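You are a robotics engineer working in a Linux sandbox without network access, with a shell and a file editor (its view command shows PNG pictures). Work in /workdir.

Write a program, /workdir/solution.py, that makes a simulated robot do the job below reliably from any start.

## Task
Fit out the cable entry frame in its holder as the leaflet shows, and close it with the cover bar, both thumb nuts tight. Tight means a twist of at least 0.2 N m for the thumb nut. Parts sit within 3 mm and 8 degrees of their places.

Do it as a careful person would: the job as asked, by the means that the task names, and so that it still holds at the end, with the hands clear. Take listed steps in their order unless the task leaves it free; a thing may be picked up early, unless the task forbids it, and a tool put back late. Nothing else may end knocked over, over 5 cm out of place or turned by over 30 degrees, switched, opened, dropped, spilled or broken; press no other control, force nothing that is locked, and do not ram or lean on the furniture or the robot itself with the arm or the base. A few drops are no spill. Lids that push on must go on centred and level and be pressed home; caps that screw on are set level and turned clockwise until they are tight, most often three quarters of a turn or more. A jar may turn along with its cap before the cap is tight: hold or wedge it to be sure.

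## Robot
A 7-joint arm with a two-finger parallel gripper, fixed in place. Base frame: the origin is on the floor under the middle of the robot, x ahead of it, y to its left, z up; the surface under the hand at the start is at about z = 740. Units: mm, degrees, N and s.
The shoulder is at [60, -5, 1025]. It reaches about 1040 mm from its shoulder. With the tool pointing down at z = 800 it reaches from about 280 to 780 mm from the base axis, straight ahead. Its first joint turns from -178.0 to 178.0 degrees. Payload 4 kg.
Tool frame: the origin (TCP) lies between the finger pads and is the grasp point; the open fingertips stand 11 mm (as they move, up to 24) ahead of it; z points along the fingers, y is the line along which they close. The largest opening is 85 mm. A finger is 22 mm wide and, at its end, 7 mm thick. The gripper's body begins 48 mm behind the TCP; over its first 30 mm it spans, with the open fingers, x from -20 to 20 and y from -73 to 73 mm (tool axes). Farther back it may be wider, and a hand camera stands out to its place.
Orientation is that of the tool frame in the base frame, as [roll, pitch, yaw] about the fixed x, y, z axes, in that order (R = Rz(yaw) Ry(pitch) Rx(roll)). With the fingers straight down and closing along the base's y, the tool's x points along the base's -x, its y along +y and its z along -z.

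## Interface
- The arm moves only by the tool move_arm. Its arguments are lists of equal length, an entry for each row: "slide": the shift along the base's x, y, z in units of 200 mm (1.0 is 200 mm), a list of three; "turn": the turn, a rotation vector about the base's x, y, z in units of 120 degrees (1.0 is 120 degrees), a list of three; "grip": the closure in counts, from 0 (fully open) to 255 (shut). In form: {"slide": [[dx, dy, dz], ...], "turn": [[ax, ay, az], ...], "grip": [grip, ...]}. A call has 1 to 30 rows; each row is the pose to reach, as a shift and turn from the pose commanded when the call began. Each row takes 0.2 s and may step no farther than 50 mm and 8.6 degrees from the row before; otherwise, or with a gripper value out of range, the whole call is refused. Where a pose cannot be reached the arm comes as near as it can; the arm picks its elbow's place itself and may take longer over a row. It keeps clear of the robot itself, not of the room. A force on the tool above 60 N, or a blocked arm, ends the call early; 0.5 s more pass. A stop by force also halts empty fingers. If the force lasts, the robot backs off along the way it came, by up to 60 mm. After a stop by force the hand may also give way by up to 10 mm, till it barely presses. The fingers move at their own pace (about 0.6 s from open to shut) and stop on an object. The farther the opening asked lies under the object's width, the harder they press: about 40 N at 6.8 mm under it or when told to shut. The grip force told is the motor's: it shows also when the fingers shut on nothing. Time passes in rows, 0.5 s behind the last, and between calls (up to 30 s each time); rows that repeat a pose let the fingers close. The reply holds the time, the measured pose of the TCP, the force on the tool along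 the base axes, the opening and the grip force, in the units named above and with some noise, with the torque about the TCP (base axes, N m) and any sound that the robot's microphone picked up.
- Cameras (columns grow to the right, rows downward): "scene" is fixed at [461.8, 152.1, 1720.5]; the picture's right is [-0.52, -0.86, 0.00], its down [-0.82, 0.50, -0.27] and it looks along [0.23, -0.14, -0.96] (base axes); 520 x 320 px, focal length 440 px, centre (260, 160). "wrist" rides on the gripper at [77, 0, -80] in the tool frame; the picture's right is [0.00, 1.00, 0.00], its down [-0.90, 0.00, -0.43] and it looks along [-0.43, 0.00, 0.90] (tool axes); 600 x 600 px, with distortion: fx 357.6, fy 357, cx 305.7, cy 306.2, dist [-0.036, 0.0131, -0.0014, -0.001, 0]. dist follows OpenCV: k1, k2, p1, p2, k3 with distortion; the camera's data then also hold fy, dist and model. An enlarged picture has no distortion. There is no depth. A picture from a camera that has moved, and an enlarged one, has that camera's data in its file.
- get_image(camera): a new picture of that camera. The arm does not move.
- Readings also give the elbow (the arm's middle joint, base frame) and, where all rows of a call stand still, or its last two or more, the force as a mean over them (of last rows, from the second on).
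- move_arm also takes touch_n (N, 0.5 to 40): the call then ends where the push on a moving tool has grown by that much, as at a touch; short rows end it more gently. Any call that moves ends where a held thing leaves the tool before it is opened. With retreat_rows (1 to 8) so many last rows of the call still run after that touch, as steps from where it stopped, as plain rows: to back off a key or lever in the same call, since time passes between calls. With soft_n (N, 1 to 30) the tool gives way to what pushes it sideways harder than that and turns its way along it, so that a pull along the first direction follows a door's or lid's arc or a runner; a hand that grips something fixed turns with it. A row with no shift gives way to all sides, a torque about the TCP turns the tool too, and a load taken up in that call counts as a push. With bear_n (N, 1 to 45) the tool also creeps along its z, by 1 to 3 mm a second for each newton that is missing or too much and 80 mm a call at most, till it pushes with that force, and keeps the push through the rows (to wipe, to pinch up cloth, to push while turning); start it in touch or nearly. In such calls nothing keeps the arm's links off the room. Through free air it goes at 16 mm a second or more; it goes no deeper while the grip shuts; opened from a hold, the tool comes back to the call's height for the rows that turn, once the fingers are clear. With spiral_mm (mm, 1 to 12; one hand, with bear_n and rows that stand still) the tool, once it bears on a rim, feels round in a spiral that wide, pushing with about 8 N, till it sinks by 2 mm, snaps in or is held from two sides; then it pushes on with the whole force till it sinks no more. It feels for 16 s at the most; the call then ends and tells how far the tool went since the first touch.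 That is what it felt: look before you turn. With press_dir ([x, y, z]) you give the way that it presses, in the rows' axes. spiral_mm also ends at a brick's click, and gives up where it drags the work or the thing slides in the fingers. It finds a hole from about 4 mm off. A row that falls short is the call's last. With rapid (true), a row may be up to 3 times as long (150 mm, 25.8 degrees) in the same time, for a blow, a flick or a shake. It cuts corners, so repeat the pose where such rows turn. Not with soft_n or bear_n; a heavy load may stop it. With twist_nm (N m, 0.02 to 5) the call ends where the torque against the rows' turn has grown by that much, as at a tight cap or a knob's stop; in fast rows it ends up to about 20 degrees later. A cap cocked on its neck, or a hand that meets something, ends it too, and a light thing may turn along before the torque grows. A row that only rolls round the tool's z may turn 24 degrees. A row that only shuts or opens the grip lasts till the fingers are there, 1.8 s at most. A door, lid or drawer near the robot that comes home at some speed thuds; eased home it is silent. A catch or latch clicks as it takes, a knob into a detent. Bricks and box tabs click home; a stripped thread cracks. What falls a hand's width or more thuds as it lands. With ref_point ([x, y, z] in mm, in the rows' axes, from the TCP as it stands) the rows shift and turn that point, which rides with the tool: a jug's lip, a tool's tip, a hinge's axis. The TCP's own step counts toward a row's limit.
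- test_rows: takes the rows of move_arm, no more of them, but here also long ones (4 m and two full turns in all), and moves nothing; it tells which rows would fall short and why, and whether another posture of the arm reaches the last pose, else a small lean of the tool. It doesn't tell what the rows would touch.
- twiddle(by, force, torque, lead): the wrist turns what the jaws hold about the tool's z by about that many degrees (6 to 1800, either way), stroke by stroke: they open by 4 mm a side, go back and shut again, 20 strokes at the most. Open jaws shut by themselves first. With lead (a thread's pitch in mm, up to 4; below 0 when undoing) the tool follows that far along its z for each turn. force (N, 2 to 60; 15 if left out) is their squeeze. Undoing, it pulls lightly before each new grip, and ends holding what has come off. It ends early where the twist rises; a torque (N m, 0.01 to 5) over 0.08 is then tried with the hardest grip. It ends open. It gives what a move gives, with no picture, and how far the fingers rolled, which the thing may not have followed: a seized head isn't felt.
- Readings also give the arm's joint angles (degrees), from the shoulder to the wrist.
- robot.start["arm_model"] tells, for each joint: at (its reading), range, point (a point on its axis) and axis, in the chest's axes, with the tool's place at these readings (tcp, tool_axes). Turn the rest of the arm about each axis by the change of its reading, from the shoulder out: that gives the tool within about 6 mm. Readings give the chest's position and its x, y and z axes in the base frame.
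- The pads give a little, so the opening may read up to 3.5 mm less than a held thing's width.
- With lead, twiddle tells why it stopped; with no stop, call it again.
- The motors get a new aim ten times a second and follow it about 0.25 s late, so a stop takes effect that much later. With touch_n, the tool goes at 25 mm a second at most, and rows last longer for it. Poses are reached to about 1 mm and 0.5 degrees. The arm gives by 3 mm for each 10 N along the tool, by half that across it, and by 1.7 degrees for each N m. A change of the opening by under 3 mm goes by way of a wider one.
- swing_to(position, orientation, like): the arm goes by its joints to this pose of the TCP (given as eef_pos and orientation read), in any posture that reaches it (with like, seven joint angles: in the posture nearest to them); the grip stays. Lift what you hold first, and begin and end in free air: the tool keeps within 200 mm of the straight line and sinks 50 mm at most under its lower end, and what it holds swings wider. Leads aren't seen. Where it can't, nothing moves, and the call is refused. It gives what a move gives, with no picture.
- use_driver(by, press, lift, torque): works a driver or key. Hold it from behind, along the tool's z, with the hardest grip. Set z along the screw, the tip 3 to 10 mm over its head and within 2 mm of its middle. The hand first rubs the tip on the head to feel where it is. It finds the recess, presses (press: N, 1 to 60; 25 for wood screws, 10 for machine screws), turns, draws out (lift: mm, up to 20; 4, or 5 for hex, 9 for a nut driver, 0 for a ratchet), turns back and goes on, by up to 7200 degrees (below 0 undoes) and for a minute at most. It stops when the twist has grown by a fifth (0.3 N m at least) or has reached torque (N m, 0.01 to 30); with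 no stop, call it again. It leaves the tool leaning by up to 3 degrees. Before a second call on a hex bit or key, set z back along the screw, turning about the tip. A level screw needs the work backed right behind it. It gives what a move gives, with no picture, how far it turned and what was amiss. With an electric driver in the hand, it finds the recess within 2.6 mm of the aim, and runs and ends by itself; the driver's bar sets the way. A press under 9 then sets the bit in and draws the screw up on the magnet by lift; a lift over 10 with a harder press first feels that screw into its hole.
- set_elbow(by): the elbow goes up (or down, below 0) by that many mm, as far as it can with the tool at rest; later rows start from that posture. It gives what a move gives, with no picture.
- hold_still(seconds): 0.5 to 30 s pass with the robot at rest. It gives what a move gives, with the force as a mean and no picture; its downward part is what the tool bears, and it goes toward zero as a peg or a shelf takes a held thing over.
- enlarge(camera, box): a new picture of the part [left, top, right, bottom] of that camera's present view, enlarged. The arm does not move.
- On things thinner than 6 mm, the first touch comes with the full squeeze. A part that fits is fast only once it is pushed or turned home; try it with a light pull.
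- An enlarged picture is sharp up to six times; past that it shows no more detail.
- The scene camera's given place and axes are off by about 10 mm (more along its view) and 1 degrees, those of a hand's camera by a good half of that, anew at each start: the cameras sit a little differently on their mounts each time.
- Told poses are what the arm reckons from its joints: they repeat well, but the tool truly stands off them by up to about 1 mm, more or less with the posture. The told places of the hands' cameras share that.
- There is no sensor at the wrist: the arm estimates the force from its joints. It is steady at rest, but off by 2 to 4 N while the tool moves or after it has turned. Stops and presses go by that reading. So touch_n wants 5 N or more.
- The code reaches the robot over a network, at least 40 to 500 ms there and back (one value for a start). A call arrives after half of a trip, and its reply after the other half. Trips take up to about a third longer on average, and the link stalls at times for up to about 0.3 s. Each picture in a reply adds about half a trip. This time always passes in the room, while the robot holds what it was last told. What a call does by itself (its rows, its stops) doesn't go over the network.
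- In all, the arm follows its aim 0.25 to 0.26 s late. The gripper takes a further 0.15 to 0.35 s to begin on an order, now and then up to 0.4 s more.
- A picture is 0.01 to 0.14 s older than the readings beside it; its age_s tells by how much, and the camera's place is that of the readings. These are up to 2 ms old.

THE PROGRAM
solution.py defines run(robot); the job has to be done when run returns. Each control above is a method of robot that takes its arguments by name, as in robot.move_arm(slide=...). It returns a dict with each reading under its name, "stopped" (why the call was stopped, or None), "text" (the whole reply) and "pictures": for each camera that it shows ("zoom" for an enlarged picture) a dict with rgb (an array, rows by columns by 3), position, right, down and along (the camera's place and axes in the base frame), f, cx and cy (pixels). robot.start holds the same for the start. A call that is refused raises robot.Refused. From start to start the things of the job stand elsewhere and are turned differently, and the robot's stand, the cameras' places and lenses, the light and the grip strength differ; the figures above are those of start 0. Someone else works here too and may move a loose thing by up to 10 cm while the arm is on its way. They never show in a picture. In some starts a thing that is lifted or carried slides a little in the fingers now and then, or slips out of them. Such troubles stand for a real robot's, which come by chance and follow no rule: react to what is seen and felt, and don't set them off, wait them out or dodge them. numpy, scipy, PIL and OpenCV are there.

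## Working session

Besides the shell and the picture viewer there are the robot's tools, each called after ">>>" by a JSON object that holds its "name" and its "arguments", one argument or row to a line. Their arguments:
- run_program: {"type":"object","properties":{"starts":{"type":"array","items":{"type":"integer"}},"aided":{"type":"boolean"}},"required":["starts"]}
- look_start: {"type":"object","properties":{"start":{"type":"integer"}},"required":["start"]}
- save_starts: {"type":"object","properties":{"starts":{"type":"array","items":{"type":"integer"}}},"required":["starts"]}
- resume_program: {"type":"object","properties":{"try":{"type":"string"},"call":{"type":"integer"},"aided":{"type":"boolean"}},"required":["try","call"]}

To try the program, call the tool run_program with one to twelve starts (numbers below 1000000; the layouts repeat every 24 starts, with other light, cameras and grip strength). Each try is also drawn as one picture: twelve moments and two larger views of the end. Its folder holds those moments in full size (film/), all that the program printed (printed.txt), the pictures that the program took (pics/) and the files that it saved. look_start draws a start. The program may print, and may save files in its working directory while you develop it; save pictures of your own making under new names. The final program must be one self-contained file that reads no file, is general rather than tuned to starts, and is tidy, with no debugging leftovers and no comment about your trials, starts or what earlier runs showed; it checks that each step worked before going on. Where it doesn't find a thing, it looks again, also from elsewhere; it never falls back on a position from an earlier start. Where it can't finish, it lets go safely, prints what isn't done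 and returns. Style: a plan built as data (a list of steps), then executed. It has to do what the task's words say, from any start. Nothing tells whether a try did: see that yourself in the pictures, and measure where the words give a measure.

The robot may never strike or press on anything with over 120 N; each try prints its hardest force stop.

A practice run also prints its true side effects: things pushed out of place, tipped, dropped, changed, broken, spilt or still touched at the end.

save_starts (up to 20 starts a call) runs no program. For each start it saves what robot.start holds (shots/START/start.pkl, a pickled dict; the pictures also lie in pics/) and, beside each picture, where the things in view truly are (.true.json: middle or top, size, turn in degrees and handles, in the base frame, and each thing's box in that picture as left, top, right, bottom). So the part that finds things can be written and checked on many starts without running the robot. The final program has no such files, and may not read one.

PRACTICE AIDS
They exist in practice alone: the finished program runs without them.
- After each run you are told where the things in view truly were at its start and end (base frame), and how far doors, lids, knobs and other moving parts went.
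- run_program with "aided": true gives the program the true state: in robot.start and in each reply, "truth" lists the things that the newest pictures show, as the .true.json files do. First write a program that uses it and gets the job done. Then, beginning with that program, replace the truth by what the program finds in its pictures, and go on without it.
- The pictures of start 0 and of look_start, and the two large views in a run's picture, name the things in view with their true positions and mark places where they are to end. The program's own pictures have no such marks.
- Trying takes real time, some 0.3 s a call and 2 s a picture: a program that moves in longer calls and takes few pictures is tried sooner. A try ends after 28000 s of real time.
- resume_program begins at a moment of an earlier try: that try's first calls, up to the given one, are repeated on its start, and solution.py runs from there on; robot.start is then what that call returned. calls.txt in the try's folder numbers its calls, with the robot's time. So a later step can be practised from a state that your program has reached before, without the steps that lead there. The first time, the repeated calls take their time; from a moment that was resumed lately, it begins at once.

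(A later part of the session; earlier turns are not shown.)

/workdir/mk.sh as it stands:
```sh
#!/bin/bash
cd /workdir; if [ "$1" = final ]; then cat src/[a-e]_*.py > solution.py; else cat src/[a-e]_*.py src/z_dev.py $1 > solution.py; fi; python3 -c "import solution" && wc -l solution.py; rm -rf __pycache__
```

```bash
cd /workdir && cat tw.py | head -40; echo ----; cat tz.py | head -40; echo ----; ls dev; echo; sed -n 1128,1156p solution.py; sed -n 948,958p solution.py; cat src/z_dev.py | head -120
```

```text
import sys,glob,re,os
for d in sorted(glob.glob(f'/workdir/runs/{sys.argv[1]}_start*'),key=lambda s:int(s.split('start')[1])):
    o=[]
    for l in open(d+'/log.txt'):
        if l.startswith('STEP tighten'): o.append('|')
        if ' twid ' in l:
            z=re.search(r'\[.*?, .*?, (.*?)\]',l)[1]; r=re.search(r'rolled: (-?\d+)',l)[1]
            s='' if 'stopped' not in l else 'OK' if 'asked' in l else (re.search(r'([\d.]+) N m',l) or [0,l.split('stopped:')[1][:30]])[1]
            o.append(f'{z[1:]}/{r}:{s}')
    print(d.split('start')[1],' '.join(o[:20]))
----
import sys,re
for run in sys.argv[1:]:
    run,_,n=run.partition(':');print('==',run);on=False;row=[];k=0
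    for l in open(f'runs/{run}/log.txt'):
        if l.startswith('STEP'): on='tighten' in l;k=0;row=[]
        if not on: continue
        m=re.match(r'\s*#\d+ (\w+) .* F (\[.*?\]) Tz (\S+) w (\S+) j3/7 \S+ \S+(.*)',l)
        if m and m[1]=='twid' and k<int(n or 9): print('   twid',m[3],m[5][:150]);row=[]
        elif m: row.append(('%d' if float(m[4])<28 else '(%d)')%round(100*float(m[3])));F=m[2];w=m[4] if float(m[4])<28 else w if 'w' in dir() else 0
        if l.startswith('WRING'):
            k+=1
            if k<=int(n or 9): print('  ',' '.join(row[-19:]),l.strip(),w)
            row=[]
----
bar0.png
blue0.png
blue1.png
blue2.png
brass.py
cal.pkl
cands.py
cands0.pkl
cands1.pkl
cands2.py
col.pkl
col0.py
col1.py
col2.py
col3.py
drops.py
ef.py
g20_0.png
g32_0.png
g45_0.png
g65_0.png
g85_0.png
geo1.py
geo2.py
geo3.py
geo4.py
geo5.py
geo6.py
geo7.py
geo8.py
gr.py
green0.png
green1.png
green2.png
grey0.png
grey1.png
grey2.png
held.py
insp.py
lib.py
m0.pkl
moved.py
n1_in0.png
n1_pre0.png
n1_t30.png
n2_pre0.png
nut1.py
o0.png
o1.png
o10.png
o11.png
o12.png
o13.png
o2.png
o3.png
o4.png
o5.png
o6.png
o7.png
o8.png
o9.png
poses.pkl
poses2.pkl
red0.png
red1.png
red2.png
rows.pkl
seat.py
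st.py
state.py
t1.py
t2.py
wr.py
x.py
x1.py
x2.py

            raise Setback(f"the {part.name} is not in the fingers")

    def rise(self):
        """Goes straight up out of whatever is near, then to the height for travelling."""
        hand, level = self.hand, self.table_z + TRAVEL
        if hand.aim[2, 3] < level - 40:
            hand.move(moved(hand.aim, 25 * Z), pace=10)
        if hand.aim[2, 3] < level - 5:
            hand.move(at_level(hand.aim, level), pace=25)

    def carry(self, part, tool):
        """Takes the held part to over that pose of the tool, high enough to pass the studs."""
        hand = self.hand
        hang = hand.aim[2, 3] - apply(hand.aim @ self.held, part.shape.points)[:, 2].min()
        level = self.table_z + max(TRAVEL, STUD_TOP + 12 + hang)
        if hand.aim[2, 3] < level - 5:
            hand.move(at_level(hand.aim, level), pace=20)
        arrived = hand.move(at_level(tool, level), pace=20)
        self.check_hold(part)
        if not arrived:
            raise Setback(f"the arm was stopped on its way with the {part.name}")

    def release(self):
        self.held = None
        self.hand.set_opening(max(self.width, self.hand.opening) + FINGER_ROOM)
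        self.hand.move(self.hand.aim @ pose(-30 * Z), pace=10)
        self.rise()

    def hover_over(self, part, where):
VIEWPOINTS = ((585, 50), (430, 0), (520, 290), (520, -240))  # from where the table is searched
FRAME_VIEWS = ((0, 25), (45, -10), (90, 0), (140, -20))       # turn and pitch of the hand
SEAT_VIEWS = ((140, -20), (-140, -20))
NUDGES = ((0, 0), (0, 0), (0.7, 0), (-0.7, 0), (0, 1), (0, -1), (1.4, 0), (-1.4, 0))
TIGHT, THREAD_LEAD = 0.2, 1.0
TWIST_MARGINS = [2] * 8 + [1.5] * 3 + [1.25] * 5  # stroke by stroke; weak fingers slip at the higher ones
NUT_GRIP = 3.5  # how far the fingertips reach past a nut's middle as they turn it


class Job:
    """What is known of the table, and the things that can be done on it."""


# ================= practice hooks
import pickle as _pk, time as _tm
np.set_printoptions(precision=1, suppress=True, linewidth=200)
_S = dict(n=0, truth={}, log=None, k=0, calls=0, cache={})
def _log(*a):
    if _S['log'] is None: _S['log'] = open('log.txt', 'w')
    print(*a, file=_S['log'], flush=True)
def _truth(name):
    return [(t['centre'], t['yaw'], t['tilt']) for t in _S['truth'].get(name, [])]
class _Robot:
    def __init__(s, r): s.r = r; s.start = r.start; s.Refused = r.Refused; s.start = r.start if 'wrist' in r.start['pictures'] else dict(r.hold_still(seconds=.5), pictures=r.get_image(camera='wrist')['pictures'])
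    def __getattr__(s, n):
        f = getattr(s.r, n)
        def g(**k):
            _S['calls'] += 1
            r = f(**k)
            if r.get('truth') and n == 'enlarge':
                _S['truth'] = {}
                for t in r['truth']: _S['truth'].setdefault(t['name'], []).append(t)
            if n == 'enlarge': _S['n'] += 1
            if 'eef_pos' in r:
                _S['gf'] = max(_S.get('gf', 0), r['gripper_force'])
                ex = [l[:75] for l in r['text'].split('\n') if l.split(':')[0] not in ('time','eef_pos','orientation','ft_force','torque','grip_width','gripper_force','joint angles','elbow','chest position','chest axes','mean force',"joints allow a turn about the tool's z of")]
                ax = Rotation.from_euler('xyz', r['orientation'], degrees=True).as_matrix()
                _log('  #%d' % _S['calls'], n[:4], k.get('touch_n', ''), 't', r['time'], r['eef_pos'], angles(ax), 'F', np.array(r.get('mean force', r['ft_force'])), 'Tz', r['torque'][2], 'w', r['grip_width'], 'j3/7', int(r['joint angles'][2]), int(r['joint angles'][6]), *ex)
            return r
        return g
def _draw(fit, shape, bl, tag):
    p = fit.picture; size = 400
    im = cv2.resize(np.uint8(p.rgb[..., ::-1]), (size, size), interpolation=cv2.INTER_AREA)
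    P, _, _ = p.outline(shape, fit.where, bl)
    for u in p.project(apply(fit.where, P))[::2]: cv2.circle(im, tuple(int(v) for v in np.rint(((u + .5) * size / 600 - .5) * 8)), 5, (255, 0, 255), -1, cv2.LINE_AA, 3)
    _S['k'] += 1
    cv2.imwrite('f%03d_%s.jpg' % (_S['k'], tag), im)
    return _S['k']
_look = Hand.look
def _look2(s, *a):
    p = _look(s, *a); p.n = _S['n']; _S['pic'] = p
    with open('shots.pkl', 'ab') as f: _pk.dump(dict(n=p.n, call=_S['calls'], f=p.f, cx=p.centre[0], cy=p.centre[1], tool=p.tool, mount=s.mount, w=s.opening, truth=_S['truth'], args=a, state=_state(_S['job'])), f)
    return p
Hand.look = _look2
def _state(j):
    idx = lambda pl: [st.place for st in PLAN].index(pl)
    return dict(frame=j.frame, white=j.white, table_z=j.table_z, held=j.held, width=j.width, table=j.survey and j.survey.table_colour, fitted={idx(k): v[1] for k, v in j.fitted.items()}, step=_S.get('step'))
def _show(s, part, fit, bl, v, who):
    k = _draw(fit, part.shape, bl, who[:7] + '_' + part.colour); w = fit.where
    _log('FIT f%03d p%d' % (k, fit.picture.n), who, part.colour, 'sup %.2f lik %.2f' % (fit.support, v), w[:3, 3], 'yaw %.1f tilt %.1f' % (wrapped(bearing(w[:3, 0]), -90, 180), angle(w[:3, 2], Z)), _truth(part.name))
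_lik = Search.likeness
def _lik2(s, fit):
    import sys
    v = _lik(s, fit); who = sys._getframe(1).f_code.co_name
    if who == 'look_at_seat': _show(s, s.part, fit, s.blockers, v, 'height_over')
    _S['last'] = (fit, v)
    return v
Search.likeness = _lik2
_loc = Search.locate
def _loc2(s, *a):
    t = _tm.process_time(); r = _loc(s, *a); t = _tm.process_time() - t
    _show(s, s.part, _S['last'][0], s.blockers, _S['last'][1], 'inspect' + ('' if r is not None else '-NONE') + ('-wide%d' % t if t > 9 else ''))
    return r
Search.locate = _loc2
_match = match
def match(picture, shape, guesses, shifts, step, blockers, *a, **k):
    f = _match(picture, shape, guesses, shifts, step, blockers, *a, **k)
    if shape is FRAME or not blockers:
        _log('FIT f%03d' % _draw(f, shape, blockers, 'frame'), 'frame' if shape is FRAME else 'pads', 'sup %.2f' % f.support, f.where[:3, 3], round(bearing(f.where[:3, 0]), 1))
    return f
def _wrap(name, show):
    f = getattr(Job, name)
    def g(s, *a, **k):
        r = f(s, *a, **k); _log(name.upper(), show(s, r, *a)); return r
    setattr(Job, name, g)
_wrap('measure_frame', lambda s, r, *a: r and '%s %.2f mount %s white %s' % (s.frame[:3, 3], bearing(s.frame[:3, 0]), s.hand.mount[:3, 3], s.white))
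_wrap('frame_from_here', lambda s, r, *a: '%s %.2f' % ((inv(s.frame) @ r)[:3, 3].round(2).tolist(), bearing((inv(s.frame) @ r)[:3, 0])))
_wrap('look_at_seat', lambda s, r, pl: '%s %s' % (pl.part.colour, r if r is None else np.array([s.height_in_guides(pl, r) or np.nan])))
_wrap('line_up', lambda s, r, pl, n: '%s %s' % (pl.part.colour, n))
_mh = Job.measure_held
def _mh2(s, part):
    _mh(s, part); p = _S['pic']; bl = [p.gripper] + s.assembly(); w = p.tool @ s.held
    fit = refine(p, part.shape, w, bl, [1e-3] * 6, reach=.5); h = facing(part, s.held)
    _log('FIT f%03d p%d' % (_draw(fit, part.shape, bl, 'held_' + part.colour), p.n), 'held', part.colour, 'sup %.2f lik %.2f' % (fit.support, fit.support), w[:3, 3], 'held', h[:3, 3], rotvec(h[:3, :3] @ DOWN), _truth(part.name))
Job.measure_held = _mh2
_wr = Hand.wring
def _wr2(s, *a):
    r = _wr(s, *a); _log('WRING %.2f grip %.0f' % (r, _S.get('gf', 0))); return r
Hand.wring = _wr2
_co = Job.carry_out
def _co2(s, step):
    _S['job'] = s; _S['step'] = PLAN.index(step); _log('STEP', step.name, 'cpu %.0f' % _tm.process_time()); return _co(s, step)
Job.carry_out = _co2
_si = Setback.__init__
def _si2(s, m): _log('SETBACK', m); _si(s, m)
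Setback.__init__ = _si2
_run = run
def run(robot): _run(_Robot(robot))
```

```bash
cd /workdir && ls runs | sed 's/_.*//' | uniq -c | tr '\n' ';'; echo; for r in runs/03[0-5]_*; do echo "== $r"; head -c 1500 $r/printed.txt; echo; done
```

```text
      1 002;      1 004;      1 005;      1 006;      1 007;      1 008;     12 009;      2 010;      2 011;      1 012;      1 013;      1 014;      1 015;     12 016;      1 017;      1 018;      4 019;      1 020;      1 021;      6 022;      6 023;      8 024;     10 025;      8 026;     12 027;      1 028;     12 029;      1 030;      1 031;      1 032;      1 033;      1 034;      8 035;     12 036;     12 037;     12 038;     12 039;      1 040;      1 041;      1 042;
== runs/030_start1026
open 36.3 [(824.0, -118.0)]
21.2 0.09 0.11 0.30 0.09 0.06 0.09 0.18 0.18 0.04 0.22 0.20 0.11 0.09 [(824.0, -120.0)]
21.2 0.07 0.01 0.16 0.11 0.14 0.02 0.19 0.13 -0.07 -0.01 0.14 0.06 -0.05 [(824.0, -121.0)]

== runs/031_start1028
open 35.6 [(824.0, -128.0)]
21.2 0.19 0.05 0.00 0.26 0.05 0.08 -0.03 0.23 0.06 0.06 0.08 0.06 0.12 [(824.0, -130.0)]
20.7 0.16 0.03 0.03 0.22 0.13 0.13 -0.01 0.19 0.14 0.05 0.03 0.19 0.06 [(824.0, -131.0)]

== runs/032_start1026
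open 36.3 [(824.0, -118.0)]
step 3 shut 0 0.1 S37 S6 S17 
step 3 shut 0 0.15 S7 S20 S20 
step 3 shut 0 0.2 -47 -48 -47 
step 3 shut 0 0.25 -47 -47 -48 
step 3 shut 0 0.3 -48 -48 -48 
step 3 shut 0 0.35 -47 -48 -47 
step 3 shut 0 0.4 -48 -48 -48 
step 3 shut 0 0.5 -48 -47 -48 
step 3 shut 1 0.1 S13 S1 S13 [(824.0, -117.0)]
step 3 shut 1 0.15 S12 S3 S11 [(824.0, -117.0)]
step 3 shut 1 0.2 S14 S14 S11 [(824.0, -117.0)]
step 3 shut 1 0.25 S14 S13 S15 [(824.0, -118.0)]
step 3 shut 1 0.3 S17 -47 S19 [(824.0, -120.0)]
step 3 shut 1 0.35 -47 -47 S20 [(824.0, -122.0)]
step 3 shut 1 0.4 -47 -47 -47 [(824.0, -123.0)]
step 3 shut 1 0.5 -47 -47 -47 [(824.0, -125.0)]
step 8 shut 0 0.1 S19 -48 -48 
step 8 shut 0 0.15 -48 -48 S23 
step 8 shut 0 0.2 S47 -48 -47 
step 8 shut 0 0.25 -48 -47 -48 
step 8 shut 0 0.3 -47 -47 -48 
step 8 shut 0 0.35 -48 -47 -48 
step 8 shut 0 0.4 -48 -47 -48 
step 8 shut 0 0.5 -47 -48 -47 
step 8 shut 1 0.1 S1 S1 S1 [(824.0, -124.0)]
step 8 shut 1 0.15 S1 S2 S18 [(824.0, -124.0)]
step 8 shut 1 0.2 S6 S23 S25 [(824.0, -124.0)]
step 8 shut 1 0.25 S22 S20 -48 [(824.0, -125.0)]
step 8 shut 1 0.3 -47 S23 -47 [(824.0, -126.0)]
step 8 shut 1 0.35 S23 -48 -47 [(824.0, -126.0)]
step 8 shut 1 0.4 -48 -48 -48 [(824.0, -127.0)]
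step 8 shut 1 0.5 -47 -47 -47 [(824.0, -127.0)]

== runs/033_start1026
open 36.0 [(830.0, -100.0)]
step 3 shut 0 0.1 S26 -47 S7 
step 3 shut 0 0.15 -47 S3 -47 
step 3 shut 0 0.2 -47 -47 -47 
step 3 shut 0 0.25 -47 -47 -47 
step 3 shut 0 0.3 -48 -48 -47 
step 3 shut 0 0.35 -47 -48 -48 
step 3 shut 0 0.4 -48 -47 -47 
step 3 shut 0 0.5 -47 -47 -47 
step 3 shut 1 0.1 S39 -48 S10 [(830.0, 164.0)]
step 3 shut 1 0.15 -47 S25 -47 [(830.0, 43.0)]
step 3 shut 1 0.2 S47 -48 -48 [(829.0, -101.0)]
step 3 shut 1 0.25 -47 -47 -48 [(829.0, 116.0)]
step 3 shut 1 0.3 -48 -48 -47 [(829.0, -28.0)]
step 3 shut 1 0.35 -48 -47 -47 [(828.0, -172.0)]
step 3 shut 1 0.4 -47 -48 -47 [(828.0, 45.0)]
step 3 shut 1 0.5 -48 -47 -47 [(827.0, -99.0)]
step 8 shut 0 0.1 -47 S46 -48 
step 8 shut 0 0.15 -48 -48 -48 
step 8 shut 0 0.2 -48 -47 -48 
step 8 shut 0 0.25 -48 -47 -48 
step 8 shut 0 0.3 -48 -48 -48 
step 8 shut 0 0.35 -47 -47 -48 
step 8 shut 0 0.4 -48 -48 -47 
step 8 shut 0 0.5 -47 -47 -47 
step 8 shut 1 0.1 -47 -47 -47 [(827.0, 118.0)]
step 8 shut 1 0.15 S46 -47 -48 [(827.0, -23.0)]
step 8 shut 1 0.2 -47 -48 -48 [(826.0, -167.0)]
step 8 shut 1 0.25 -47 -48 -48 [(826.0, 50.0)]
step 8 shut 1 0.3 -47 -47 -48 [(825.0, -94.0)]
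step 8 shut 1 0.35 -48 -47 -47 [(825.0, 122.0)]
step 8 shut 1 0.4 -47 -47 -47 [(825.0, -21.0)]
step 8 shut 1 0.5 -48 -47 -47 [(824.0, -118.0)]

== runs/034_start1026
'stopped in row 6: the torque grew by the amount asked; the commanded pose is now the measured one'
['chest axes: [[1.0, 0.0, 0.0], [0.0, 1.0, 0.0], [0.0, 0.0, 1.0]]', 'stopped in row 6: the torque grew by the amount asked; the commanded pose is now the measured one']

== runs/035_start1026
fit the blue grommet: the large blue grommet needs another grasp
fit the blue grommet: the large blue grommet has turned in the fingers
The frame is fitted out and closed, and both thumb nuts are tight.

== runs/035_start1028
The frame is fitted out and closed, and both thumb nuts are tight.

== runs/035_start46
fit the cover bar: the cover bar has turned in the fingers
The frame is fitted out and closed, and both thumb nuts are tight.

== runs/035_start55
The frame is fitted out and closed, and both thumb nuts are tight.

== runs/035_start58
fit the red grommet: the small red grommet is not in the fingers
fit the blue grommet: the large blue grommet is not in the fingers
The frame is fitted out and closed, and both thumb nuts are tight.

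== runs/035_start60
The frame is fitted out and closed, and both thumb nuts are tight.

== runs/035_start62
The frame is fitted out and closed, and both thumb nuts are tight.

== runs/035_start70
fit the cover bar: the cover bar needs another grasp
The frame is fitted out and closed, and both thumb nuts are tight.
```

```bash
cd /workdir && grep -h " twid " runs/036_*/log.txt | grep stopped | sed 's/.*fingers rolled/fingers rolled/' | cut -c1-260 | head -30; python3 tw.py 036; for r in runs/036_*; do echo $r $(grep WRING $r/log.txt | awk '{printf "%d", $2}') $(grep WRING $r/log.txt | tail -1 | awk '{print $4}'); done
```

```text
runs/036_start2400
runs/036_start2402
runs/036_start2404
runs/036_start2406
runs/036_start2408
runs/036_start2410
runs/036_start2412
runs/036_start2414
runs/036_start2416
runs/036_start2418
runs/036_start2420
runs/036_start2422grep: runs/036_*/log.txt: No such file or directory
Traceback (most recent call last):
  File "/workdir/tw.py", line 4, in <module>
    for l in open(d+'/log.txt'):
             ~~~~^^^^^^^^^^^^^^
FileNotFoundError: [Errno 2] No such file or directory: '/workdir/runs/036_start2400/log.txt'
grep: runs/036_start2400/log.txt: No such file or directory
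grep: runs/036_start2400/log.txt: No such file or directory
grep: runs/036_start2402/log.txt: No such file or directory
grep: runs/036_start2402/log.txt: No such file or directory
grep: runs/036_start2404/log.txt: No such file or directory
grep: runs/036_start2404/log.txt: No such file or directory
grep: runs/036_start2406/log.txt: No such file or directory
grep: runs/036_start2406/log.txt: No such file or directory
grep: runs/036_start2408/log.txt: No such file or directory
grep: runs/036_start2408/log.txt: No such file or directory
grep: runs/036_start2410/log.txt: No such file or directory
grep: runs/036_start2410/log.txt: No such file or directory
grep: runs/036_start2412/log.txt: No such file or directory
grep: runs/036_start2412/log.txt: No such file or directory
grep: runs/036_start2414/log.txt: No such file or directory
grep: runs/036_start2414/log.txt: No such file or directory
grep: runs/036_start2416/log.txt: No such file or directory
grep: runs/036_start2416/log.txt: No such file or directory
grep: runs/036_start2418/log.txt: No such file or directory
grep: runs/036_start2418/log.txt: No such file or directory
grep: runs/036_start2420/log.txt: No such file or directory
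grep: runs/036_start2420/log.txt: No such file or directory
grep: runs/036_start2422/log.txt: No such file or directory
grep: runs/036_start2422/log.txt: No such file or directory
```

```bash
cd /workdir && ./mk.sh final && cmp solution.py runs/039_start9621/solution.py && echo "final build restored"; ls runs | tail -4; grep -h " twid " runs/035_*/log.txt | grep stopped | sed 's/.*fingers rolled/fingers rolled/' | cut -c1-220 | head -20; python3 tw.py 035; for r in runs/035_*; do echo $r $(grep WRING $r/log.txt | awk '{printf "%d", $2}') $(grep WRING $r/log.txt | tail -1 | awk '{print $4}'); done
```

```text
1389 solution.py
final build restored
039_start9621
040_start9609
041_start9609
042_start9609
fingers rolled: 403.0 strokes: 5 stopped: the twist at the wrist rose to the torque asked for
fingers rolled: 360.0 strokes: 4 stopped: the twist at the wrist rose to the torque asked for
fingers rolled: 375.0 strokes: 5 stopped: the twist at the wrist rose to the torque asked for
fingers rolled: 360.0 strokes: 4 stopped: the twist at the wrist rose to the torque asked for
fingers rolled: 373.0 strokes: 4 stopped: the twist at the wrist rose to the torque asked for
fingers rolled: 360.0 strokes: 4 stopped: the twist at the wrist rose to the torque asked for
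fingers rolled: 2.0 strokes: 2 stopped: the twist at the wrist rose to the torque asked for
fingers rolled: 376.0 strokes: 4 stopped: the twist at the wrist rose to the torque asked for
fingers rolled: 386.0 strokes: 4 stopped: the twist at the wrist rose to the torque asked for
fingers rolled: 376.0 strokes: 4 stopped: the twist at the wrist rose to the torque asked for
fingers rolled: 386.0 strokes: 4 stopped: the twist at the wrist rose to the torque asked for
fingers rolled: 376.0 strokes: 4 stopped: the twist at the wrist rose to the torque asked for
fingers rolled: 361.0 strokes: 4 stopped: the twist at the wrist rose to the torque asked for
fingers rolled: 376.0 strokes: 4 stopped: the twist at the wrist rose to the torque asked for
fingers rolled: 360.0 strokes: 4 stopped: the twist at the wrist rose to the torque asked for
fingers rolled: 2.0 strokes: 2 stopped: the twist at the wrist rose to the torque asked for
fingers rolled: 376.0 strokes: 4 stopped: the twist at the wrist rose to the torque asked for
fingers rolled: 385.0 strokes: 4 stopped: the twist at the wrist rose to the torque asked for
fingers rolled: 49.0 strokes: 2 stopped: the twist at the wrist rose to the torque asked for
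46 | 47.9/900: 46.3/900: 45.5/373:OK | 49.7/900: 47.3/900: 46.1/360:OK 46.5/2:OK
55 | 47.8/900: 46.8/900: 45.8/376:OK | 48.7/900: 46.3/900: 44.8/386:OK
58 | 50.5/900: 47.7/900: 45.9/376:OK | 50.2/900: 47.7/900: 45.9/386:OK
60 | 51.3/900: 47.3/900: 46.1/376:OK | 49.8/900: 47.2/900: 45.1/361:OK
62 | 50.5/900: 47.2/900: 46.1/376:OK | 51.1/900: 48.4/900: 47.1/360:OK 46.0/2:OK
70 | 49.5/900: 47.3/900: 44.2/376:OK | 48.6/900: 47.6/900: 44.4/385:OK 45.2/49:OK
1026 | 48.1/900: 46.9/900: 45.5/403:OK | 49.7/900: 47.5/900: 45.7/360:OK
1028 | 49.5/900: 47.1/900: 45.7/375:OK | 50.6/900: 47.2/900: 45.4/360:OK
runs/035_start1026 00000000001100100001 21
runs/035_start1028 0001010000101 22
runs/035_start46 1111 42
runs/035_start55 000000101000000101 22
runs/035_start58 1111 45
runs/035_start60 001010001001 24
runs/035_start62 10111 32
runs/035_start70 1101001 22
```

```bash
cd /workdir && cmp solution.py runs/039_start9621/solution.py && echo "final build in place"; ls runs | grep -c "start120[0-9][0-9]$"
```

```text
final build in place
0
```

>>> {"name": "run_program", "arguments": {
  "starts": [12002,12004,12006,12008,12010,12013,12014,12017,12018,12020,12022,12023]
}}

```text
start 12002: the program ran to its end; ended at 879 s after 253 calls; force stops 0; side effects: none; picture: runs/043_start12002/film.png
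truly, at the start (base frame, mm): large grey grommet middle [527.0, 126.0, 761.0], turned -80.0 degrees; large blue grommet middle [641.0, -116.0, 761.0], turned -121.0 degrees; small green grommet middle [729.0, 188.0, 750.0], turned -123.0 degrees; small red grommet middle [507.0, -154.0, 750.0], turned -97.0 degrees; cover bar middle [726.0, 304.0, 761.0], turned -58.0 degrees; thumb nut middle [780.0, -149.0, 755.0], turned -120.0 degrees; thumb nut middle [752.0, -198.0, 755.0], turned -120.0 degrees
truly, at the end (base frame, mm): large grey grommet middle [690.0, 88.0, 785.0], turned -90.0 degrees; large blue grommet middle [690.0, 19.0, 785.0], turned -90.0 degrees; small green grommet middle [690.0, 54.0, 774.0], turned -90.0 degrees; small red grommet middle [690.0, 54.0, 795.0], turned -90.0 degrees; cover bar middle [690.0, 49.0, 811.0], turned -90.0 degrees; thumb nut middle [690.0, 116.0, 824.0], turned -171.0 degrees; thumb nut middle [690.0, -16.0, 824.0], turned -143.0 degrees; entry frame middle [690.0, 50.0, 790.0], turned -90.0 degrees
fit the green grommet: the small green grommet is not in the fingers
The frame is fitted out and closed, and both thumb nuts are tight.

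start 12004: the program ran to its end; ended at 838 s after 232 calls; force stops 0; side effects: none; picture: runs/043_start12004/film.png
truly, at the start (base frame, mm): large grey grommet middle [644.0, 222.0, 761.0], turned -126.0 degrees; large blue grommet middle [657.0, -139.0, 761.0], turned -104.0 degrees; small green grommet middle [604.0, 308.0, 750.0], turned -58.0 degrees; small red grommet middle [611.0, -130.0, 750.0], turned -63.0 degrees; cover bar middle [769.0, 279.0, 761.0], turned -102.0 degrees; thumb nut middle [761.0, -160.0, 755.0], turned -121.0 degrees; thumb nut middle [733.0, -208.0, 755.0], turned -121.0 degrees
truly, at the end (base frame, mm): large grey grommet middle [689.0, 89.0, 785.0], turned -90.0 degrees; large blue grommet middle [690.0, 19.0, 785.0], turned -90.0 degrees; small green grommet middle [690.0, 54.0, 774.0], turned -90.0 degrees; small red grommet middle [690.0, 54.0, 795.0], turned -90.0 degrees; cover bar middle [690.0, 50.0, 811.0], turned -90.0 degrees; thumb nut middle [690.0, -16.0, 824.0], turned -147.0 degrees; thumb nut middle [690.0, 116.0, 824.0], turned -147.0 degrees; entry frame middle [690.0, 50.0, 790.0], turned -90.0 degrees
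The frame is fitted out and closed, and both thumb nuts are tight.

start 12006: the program ran to its end; ended at 970 s after 255 calls; force stops 0; side effects: none; picture: runs/043_start12006/film.png
truly, at the start (base frame, mm): large grey grommet middle [600.0, 184.0, 761.0], turned -98.0 degrees; large blue grommet middle [599.0, -112.0, 761.0], turned -108.0 degrees; small green grommet middle [601.0, 336.0, 750.0], turned -116.0 degrees; small red grommet middle [551.0, -125.0, 750.0], turned -73.0 degrees; cover bar middle [803.0, 180.0, 761.0], turned -121.0 degrees; thumb nut middle [733.0, -158.0, 755.0], turned -80.0 degrees; thumb nut middle [743.0, -213.0, 755.0], turned -80.0 degrees; entry frame middle [690.0, 50.0, 790.0], turned -90.0 degrees
truly, at the end (base frame, mm): large grey grommet middle [690.0, 89.0, 785.0], turned -90.0 degrees; large blue grommet middle [690.0, 19.0, 785.0], turned -90.0 degrees; small red grommet middle [690.0, 54.0, 795.0], turned -90.0 degrees; cover bar middle [690.0, 51.0, 811.0], turned -90.0 degrees; thumb nut middle [690.0, -16.0, 824.0], turned -111.0 degrees; thumb nut middle [690.0, 116.0, 824.0], turned -113.0 degrees; entry frame middle [690.0, 50.0, 790.0], turned -90.0 degrees
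fit the green grommet: the small green grommet is not where it was seen, or the hand can't get there
The frame is fitted out and closed, and both thumb nuts are tight.

start 12008: the program ran to its end; ended at 809 s after 235 calls; force stops 0; side effects: none; picture: runs/043_start12008/film.png
truly, at the start (base frame, mm): large grey grommet middle [574.0, 120.0, 761.0], turned -85.0 degrees; large blue grommet middle [766.0, -30.0, 761.0], turned -114.0 degrees; small green grommet middle [563.0, 284.0, 750.0], turned -124.0 degrees; small red grommet middle [519.0, -75.0, 750.0], turned -106.0 degrees; cover bar middle [750.0, 290.0, 761.0], turned -95.0 degrees; thumb nut middle [709.0, -155.0, 755.0], turned -58.0 degrees; thumb nut middle [738.0, -202.0, 755.0], turned -58.0 degrees; bar rest middle [750.0, 290.0, 748.0], turned -95.0 degrees; entry frame middle [690.0, 50.0, 790.0], turned -90.0 degrees
truly, at the end (base frame, mm): large grey grommet middle [689.0, 88.0, 785.0], turned -90.0 degrees; large blue grommet middle [690.0, 19.0, 785.0], turned -90.0 degrees; small green grommet middle [690.0, 54.0, 774.0], turned -90.0 degrees; small red grommet middle [690.0, 54.0, 795.0], turned -90.0 degrees; cover bar middle [690.0, 49.0, 811.0], turned -90.0 degrees; thumb nut middle [690.0, 116.0, 824.0], turned -90.0 degrees; thumb nut middle [690.0, -16.0, 824.0], turned -91.0 degrees; entry frame middle [690.0, 50.0, 790.0], turned -90.0 degrees
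The frame is fitted out and closed, and both thumb nuts are tight.

start 12010: the program ran to its end; ended at 913 s after 265 calls; force stops 0; side effects: none; picture: runs/043_start12010/film.png
truly, at the start (base frame, mm): large grey grommet middle [611.0, 95.0, 761.0], turned -76.0 degrees; large blue grommet middle [509.0, -47.0, 761.0], turned -74.0 degrees; small green grommet middle [535.0, 226.0, 750.0], turned -78.0 degrees; small red grommet middle [671.0, -138.0, 750.0], turned -122.0 degrees; cover bar middle [697.0, 243.0, 761.0], turned -91.0 degrees; thumb nut middle [754.0, -155.0, 755.0], turned -60.0 degrees; thumb nut middle [783.0, -204.0, 755.0], turned -60.0 degrees; entry frame middle [690.0, 50.0, 790.0], turned -90.0 degrees; bar rest middle [697.0, 243.0, 748.0], turned -91.0 degrees
truly, at the end (base frame, mm): large grey grommet middle [690.0, 89.0, 785.0], turned -90.0 degrees; large blue grommet middle [690.0, 19.0, 785.0], turned -90.0 degrees; small green grommet middle [690.0, 54.0, 774.0], turned -89.0 degrees; small red grommet middle [690.0, 54.0, 795.0], turned -89.0 degrees; cover bar middle [690.0, 50.0, 811.0], turned -90.0 degrees; thumb nut middle [690.0, 116.0, 824.0], turned -85.0 degrees; thumb nut middle [690.0, -16.0, 824.0], turned -119.0 degrees; entry frame middle [690.0, 50.0, 790.0], turned -90.0 degrees; bar rest middle [697.0, 243.0, 748.0], turned -91.0 degrees
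fit the red grommet: the small red grommet is not where it was seen, or the hand can't get there
The frame is fitted out and closed, and both thumb nuts are tight.

start 12013: the program ran to its end; ended at 845 s after 247 calls; force stops 0; side effects: none; picture: runs/043_start12013/film.png
truly, at the start (base frame, mm): large grey grommet middle [683.0, 243.0, 761.0], turned -112.0 degrees; large blue grommet middle [562.0, -20.0, 761.0], turned -81.0 degrees; small green grommet middle [585.0, 191.0, 750.0], turned -97.0 degrees; small red grommet middle [524.0, -172.0, 750.0], turned -94.0 degrees; cover bar middle [779.0, 265.0, 761.0], turned -91.0 degrees; thumb nut middle [731.0, -144.0, 755.0], turned -69.0 degrees; thumb nut middle [751.0, -197.0, 755.0], turned -69.0 degrees; entry frame middle [690.0, 50.0, 790.0], turned -90.0 degrees; bar rest middle [779.0, 265.0, 748.0], turned -91.0 degrees; nut board middle [741.0, -170.0, 748.0], turned -69.0 degrees
truly, at the end (base frame, mm): large grey grommet middle [690.0, 89.0, 785.0], turned -90.0 degrees; large blue grommet middle [691.0, 19.0, 785.0], turned -90.0 degrees; small green grommet middle [690.0, 54.0, 774.0], turned -90.0 degrees; small red grommet middle [690.0, 54.0, 795.0], turned -90.0 degrees; cover bar middle [690.0, 50.0, 811.0], turned -90.0 degrees; thumb nut middle [690.0, 116.0, 824.0], turned -104.0 degrees; thumb nut middle [690.0, -16.0, 824.0], turned -107.0 degrees; entry frame middle [690.0, 50.0, 790.0], turned -90.0 degrees
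put on the second thumb nut: the thumb nut is not in the fingers
The frame is fitted out and closed, and both thumb nuts are tight.

start 12014: the program ran to its end; ended at 862 s after 240 calls; force stops 0; side effects: none; picture: runs/043_start12014/film.png
truly, at the start (base frame, mm): large grey grommet middle [602.0, 80.0, 761.0], turned -94.0 degrees; large blue grommet middle [570.0, -119.0, 761.0], turned -114.0 degrees; small green grommet middle [687.0, 282.0, 750.0], turned -86.0 degrees; small red grommet middle [669.0, -231.0, 750.0], turned -122.0 degrees; cover bar middle [773.0, 250.0, 761.0], turned -76.0 degrees; thumb nut middle [787.0, -42.0, 755.0], turned -95.0 degrees; thumb nut middle [782.0, -98.0, 755.0], turned -95.0 degrees; entry frame middle [690.0, 50.0, 790.0], turned -90.0 degrees
truly, at the end (base frame, mm): large grey grommet middle [690.0, 89.0, 785.0], turned -90.0 degrees; large blue grommet middle [690.0, 19.0, 785.0], turned -90.0 degrees; small green grommet middle [690.0, 54.0, 774.0], turned -90.0 degrees; small red grommet middle [690.0, 54.0, 795.0], turned -90.0 degrees; cover bar middle [690.0, 50.0, 811.0], turned -90.0 degrees; thumb nut middle [690.0, -16.0, 824.0], turned 113.0 degrees; thumb nut middle [690.0, 116.0, 824.0], turned -140.0 degrees; entry frame middle [690.0, 50.0, 790.0], turned -90.0 degrees; nut board middle [785.0, -70.0, 748.0], turned -95.0 degrees
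The frame is fitted out and closed, and both thumb nuts are tight.

start 12017: the program ran to its end; ended at 817 s after 244 calls; force stops 0; side effects: none; picture: runs/043_start12017/film.png
truly, at the start (base frame, mm): large grey grommet middle [525.0, 157.0, 761.0], turned -73.0 degrees; large blue grommet middle [572.0, -48.0, 761.0], turned -62.0 degrees; small green grommet middle [576.0, 302.0, 750.0], turned -71.0 degrees; small red grommet middle [607.0, -143.0, 750.0], turned -113.0 degrees; cover bar middle [711.0, 280.0, 761.0], turned -111.0 degrees; thumb nut middle [752.0, -113.0, 755.0], turned -107.0 degrees; thumb nut middle [736.0, -167.0, 755.0], turned -107.0 degrees; entry frame middle [690.0, 50.0, 790.0], turned -90.0 degrees; bar rest middle [711.0, 280.0, 748.0], turned -111.0 degrees
truly, at the end (base frame, mm): large grey grommet middle [689.0, 88.0, 785.0], turned -90.0 degrees; large blue grommet middle [690.0, 19.0, 785.0], turned -90.0 degrees; small green grommet middle [690.0, 53.0, 774.0], turned -90.0 degrees; small red grommet middle [690.0, 53.0, 795.0], turned -90.0 degrees; cover bar middle [690.0, 50.0, 811.0], turned -90.0 degrees; thumb nut middle [690.0, -16.0, 824.0], turned -134.0 degrees; thumb nut middle [690.0, 116.0, 824.0], turned -132.0 degrees; entry frame middle [690.0, 50.0, 790.0], turned -90.0 degrees
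The frame is fitted out and closed, and both thumb nuts are tight.

start 12018: the program ran to its end; ended at 960 s after 286 calls; force stops 0; side effects: none; picture: runs/043_start12018/film.png
truly, at the start (base frame, mm): large grey grommet middle [512.0, 184.0, 761.0], turned -121.0 degrees; large blue grommet middle [592.0, -88.0, 761.0], turned -79.0 degrees; small green grommet middle [637.0, 305.0, 750.0], turned -72.0 degrees; small red grommet middle [628.0, -176.0, 750.0], turned -114.0 degrees; cover bar middle [738.0, 304.0, 761.0], turned -54.0 degrees; thumb nut middle [715.0, -179.0, 755.0], turned -99.0 degrees; thumb nut middle [707.0, -234.0, 755.0], turned -99.0 degrees; entry frame middle [690.0, 50.0, 790.0], turned -90.0 degrees
truly, at the end (base frame, mm): large grey grommet middle [690.0, 90.0, 785.0], turned -90.0 degrees; large blue grommet middle [690.0, 20.0, 785.0], turned -90.0 degrees; small green grommet middle [690.0, 54.0, 774.0], turned -90.0 degrees; small red grommet middle [690.0, 54.0, 795.0], turned -90.0 degrees; cover bar middle [691.0, 50.0, 811.0], turned -90.0 degrees; thumb nut middle [690.0, -16.0, 824.0], turned -124.0 degrees; thumb nut middle [690.0, 116.0, 824.0], turned -122.0 degrees; entry frame middle [690.0, 50.0, 790.0], turned -90.0 degrees
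fit the green grommet: the small green grommet is not in the fingers
The frame is fitted out and closed, and both thumb nuts are tight.

start 12020: the program ran to its end; ended at 932 s after 268 calls; force stops 0; side effects: none; picture: runs/043_start12020/film.png
truly, at the start (base frame, mm): large grey grommet middle [636.0, 230.0, 761.0], turned -92.0 degrees; large blue grommet middle [546.0, 4.0, 761.0], turned -124.0 degrees; small green grommet middle [588.0, 213.0, 750.0], turned -120.0 degrees; small red grommet middle [609.0, -227.0, 750.0], turned -62.0 degrees; cover bar middle [720.0, 236.0, 761.0], turned -85.0 degrees; thumb nut middle [754.0, -121.0, 755.0], turned -109.0 degrees; thumb nut middle [736.0, -174.0, 755.0], turned -109.0 degrees; entry frame middle [690.0, 50.0, 790.0], turned -90.0 degrees; nut board middle [745.0, -148.0, 748.0], turned -109.0 degrees
truly, at the end (base frame, mm): large grey grommet middle [690.0, 89.0, 785.0], turned -90.0 degrees; large blue grommet middle [690.0, 19.0, 785.0], turned -90.0 degrees; cover bar middle [690.0, 50.0, 811.0], turned -90.0 degrees; thumb nut middle [690.0, -16.0, 824.0], turned -141.0 degrees; thumb nut middle [690.0, 116.0, 824.0], turned -136.0 degrees; entry frame middle [690.0, 50.0, 790.0], turned -90.0 degrees; bar rest middle [720.0, 236.0, 748.0], turned -85.0 degrees
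fit the red grommet: the small red grommet is not in the fingers
The frame is fitted out and closed, and both thumb nuts are tight.

start 12022: the program ran to its end; ended at 898 s after 270 calls; force stops 0; side effects: none; picture: runs/043_start12022/film.png
truly, at the start (base frame, mm): large grey grommet middle [567.0, 117.0, 761.0], turned -116.0 degrees; large blue grommet middle [652.0, -129.0, 761.0], turned -62.0 degrees; small green grommet middle [704.0, 230.0, 750.0], turned -115.0 degrees; small red grommet middle [589.0, -96.0, 750.0], turned -100.0 degrees; cover bar middle [809.0, 247.0, 761.0], turned -117.0 degrees; thumb nut middle [758.0, -105.0, 755.0], turned -110.0 degrees; thumb nut middle [739.0, -158.0, 755.0], turned -110.0 degrees
truly, at the end (base frame, mm): large grey grommet middle [690.0, 89.0, 785.0], turned -90.0 degrees; large blue grommet middle [690.0, 19.0, 785.0], turned -90.0 degrees; small green grommet middle [690.0, 54.0, 774.0], turned -90.0 degrees; small red grommet middle [690.0, 54.0, 795.0], turned -90.0 degrees; cover bar middle [690.0, 49.0, 811.0], turned -90.0 degrees; thumb nut middle [690.0, -16.0, 824.0], turned -136.0 degrees; thumb nut middle [690.0, 116.0, 824.0], turned -133.0 degrees; entry frame middle [690.0, 50.0, 790.0], turned -90.0 degrees; nut board middle [748.0, -131.0, 748.0], turned -110.0 degrees
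fit the blue grommet: the large blue grommet is not in the fingers
The frame is fitted out and closed, and both thumb nuts are tight.

start 12023: the program ran to its end; ended at 988 s after 294 calls; force stops 0; side effects: none; picture: runs/043_start12023/film.png
truly, at the start (base frame, mm): large grey grommet middle [543.0, 108.0, 761.0], turned -120.0 degrees; large blue grommet middle [515.0, -23.0, 761.0], turned -105.0 degrees; small green grommet middle [575.0, 320.0, 750.0], turned -125.0 degrees; small red grommet middle [519.0, -197.0, 750.0], turned -108.0 degrees; cover bar middle [790.0, 276.0, 761.0], turned -83.0 degrees; thumb nut middle [720.0, -117.0, 755.0], turned -79.0 degrees; thumb nut middle [731.0, -172.0, 755.0], turned -79.0 degrees; entry frame middle [690.0, 50.0, 790.0], turned -90.0 degrees; bar rest middle [790.0, 276.0, 748.0], turned -83.0 degrees
truly, at the end (base frame, mm): large grey grommet middle [690.0, 89.0, 785.0], turned -90.0 degrees; large blue grommet middle [690.0, 19.0, 785.0], turned -90.0 degrees; small green grommet middle [690.0, 54.0, 774.0], turned -90.0 degrees; small red grommet middle [690.0, 54.0, 795.0], turned -90.0 degrees; cover bar middle [690.0, 50.0, 811.0], turned -90.0 degrees; thumb nut middle [690.0, 116.0, 824.0], turned -112.0 degrees; thumb nut middle [690.0, -16.0, 824.0], turned -107.0 degrees; entry frame middle [690.0, 50.0, 790.0], turned -90.0 degrees; nut board middle [725.0, -144.0, 748.0], turned -79.0 degrees
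fit the red grommet: the small red grommet is not in the fingers
fit the cover bar: the cover bar is not in the fingers
fit the cover bar: the cover bar needs another grasp
The frame is fitted out and closed, and both thumb nuts are tight.
```

View /workdir/runs/043_start12020/film.png

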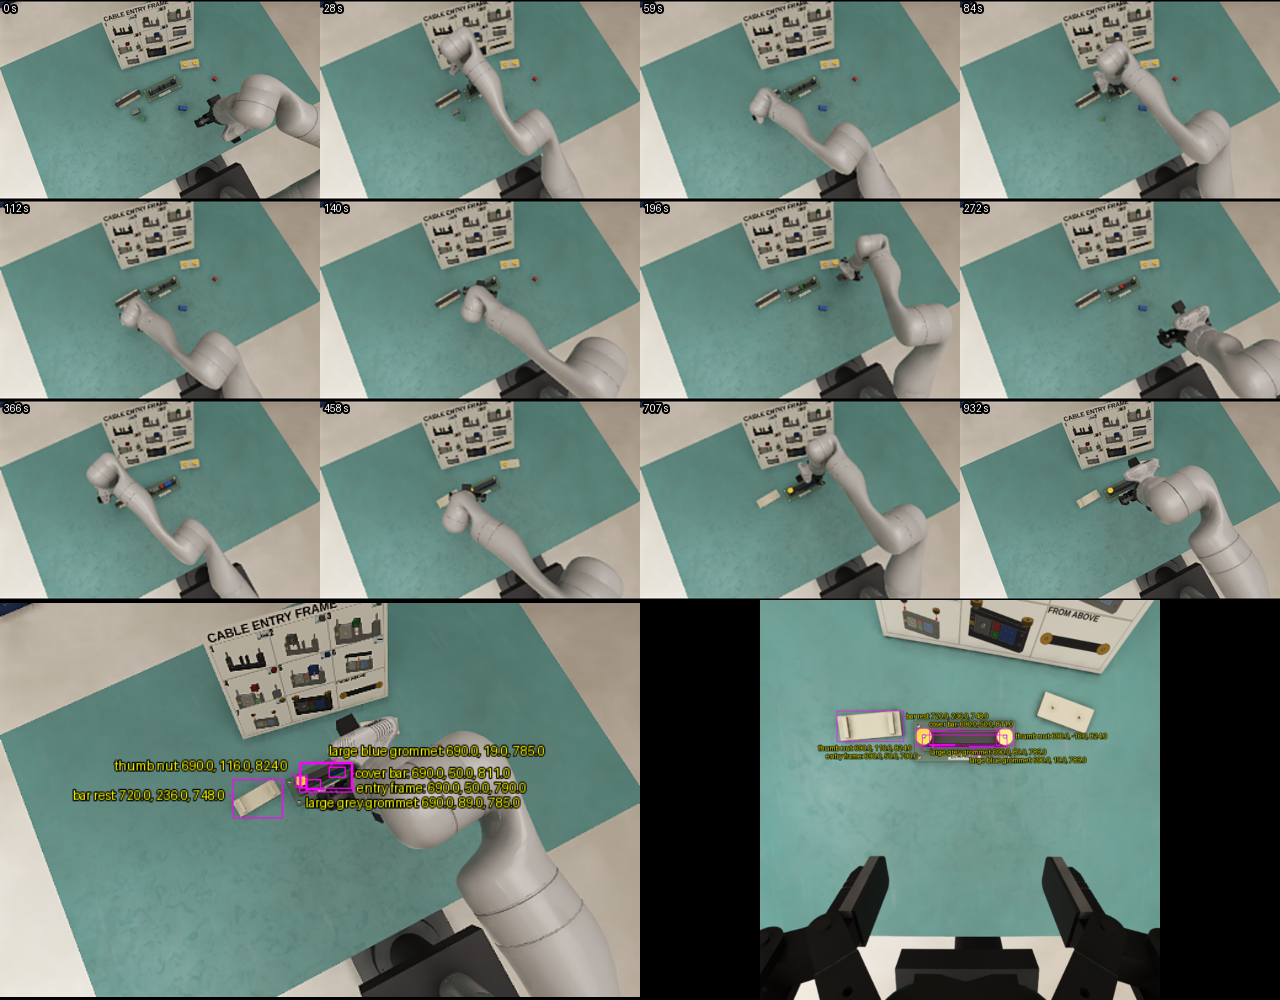

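```bash
cd /workdir && python3 - <<'EOF'
import glob
from PIL import Image
out = Image.new('RGB', (6*260, 4*260))
for r, s in enumerate(('12006', '12020')):
    fs = sorted(glob.glob(f'runs/043_start{s}/pics/*.png'))
    print(s, len(fs))
    for k, f in enumerate(fs[-36:][::3]):
        out.paste(Image.open(f).convert('RGB').resize((260, 260)), ((k % 6)*260, (2*r + k//6)*260))
out.save('/tmp/m2.png')
EOF
cmp solution.py runs/043_start12023/solution.py && echo same
```

```text
12006 76
12020 78
same
```

View /tmp/m2.png

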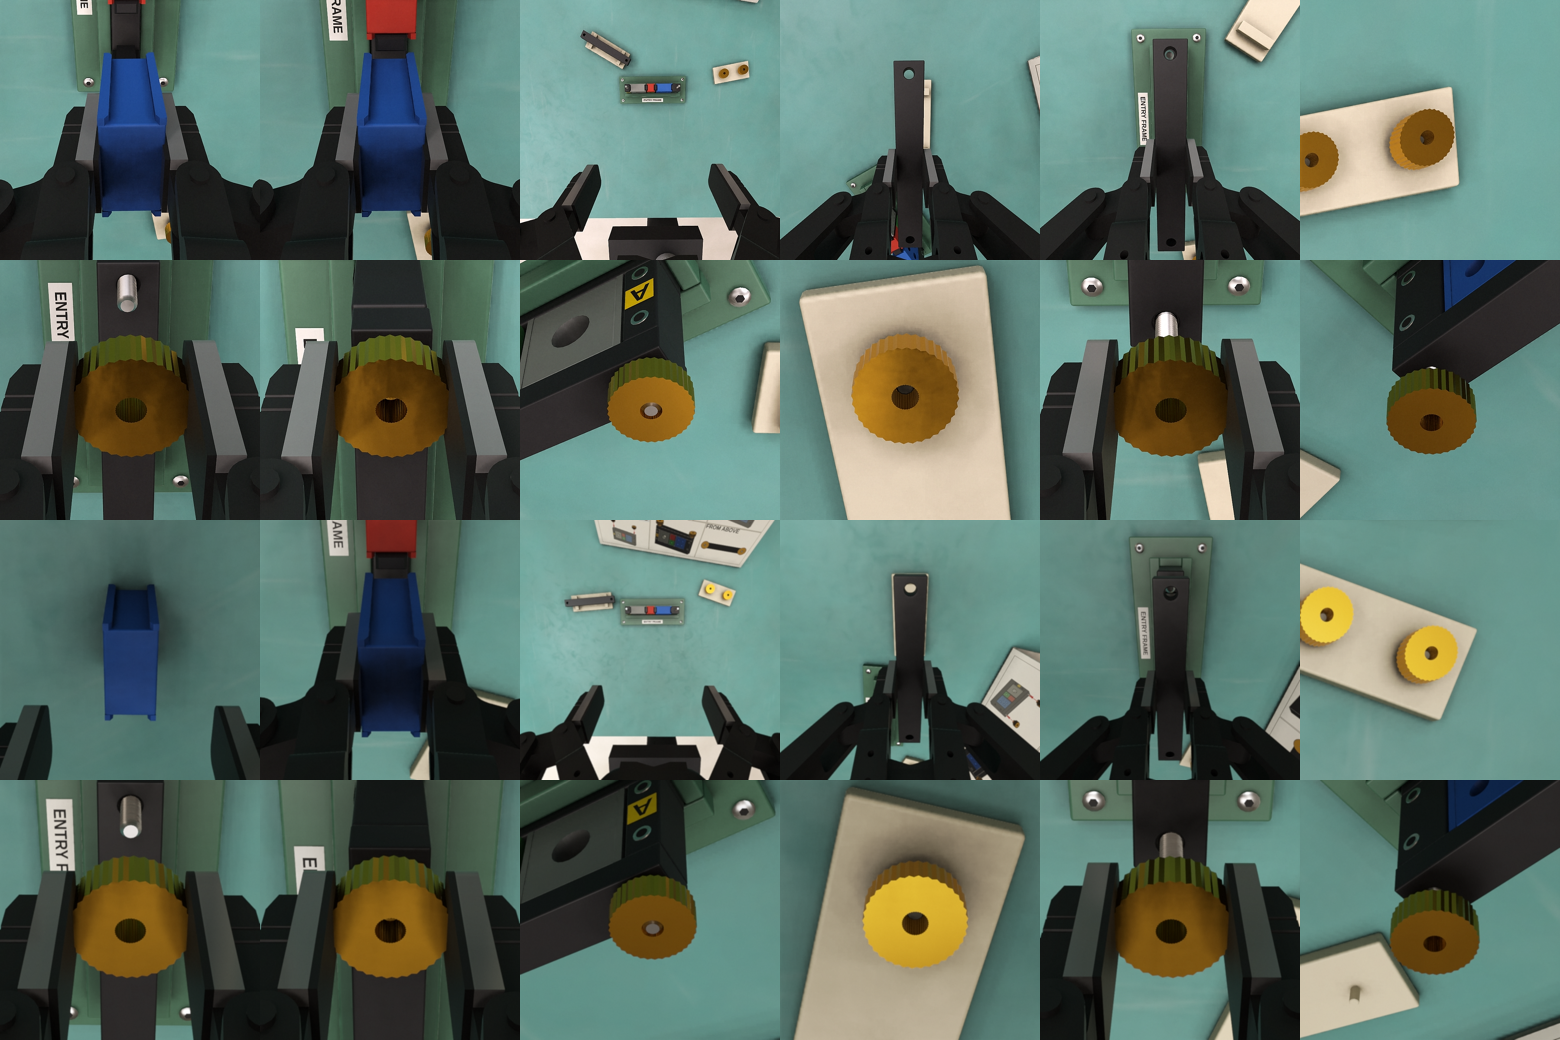

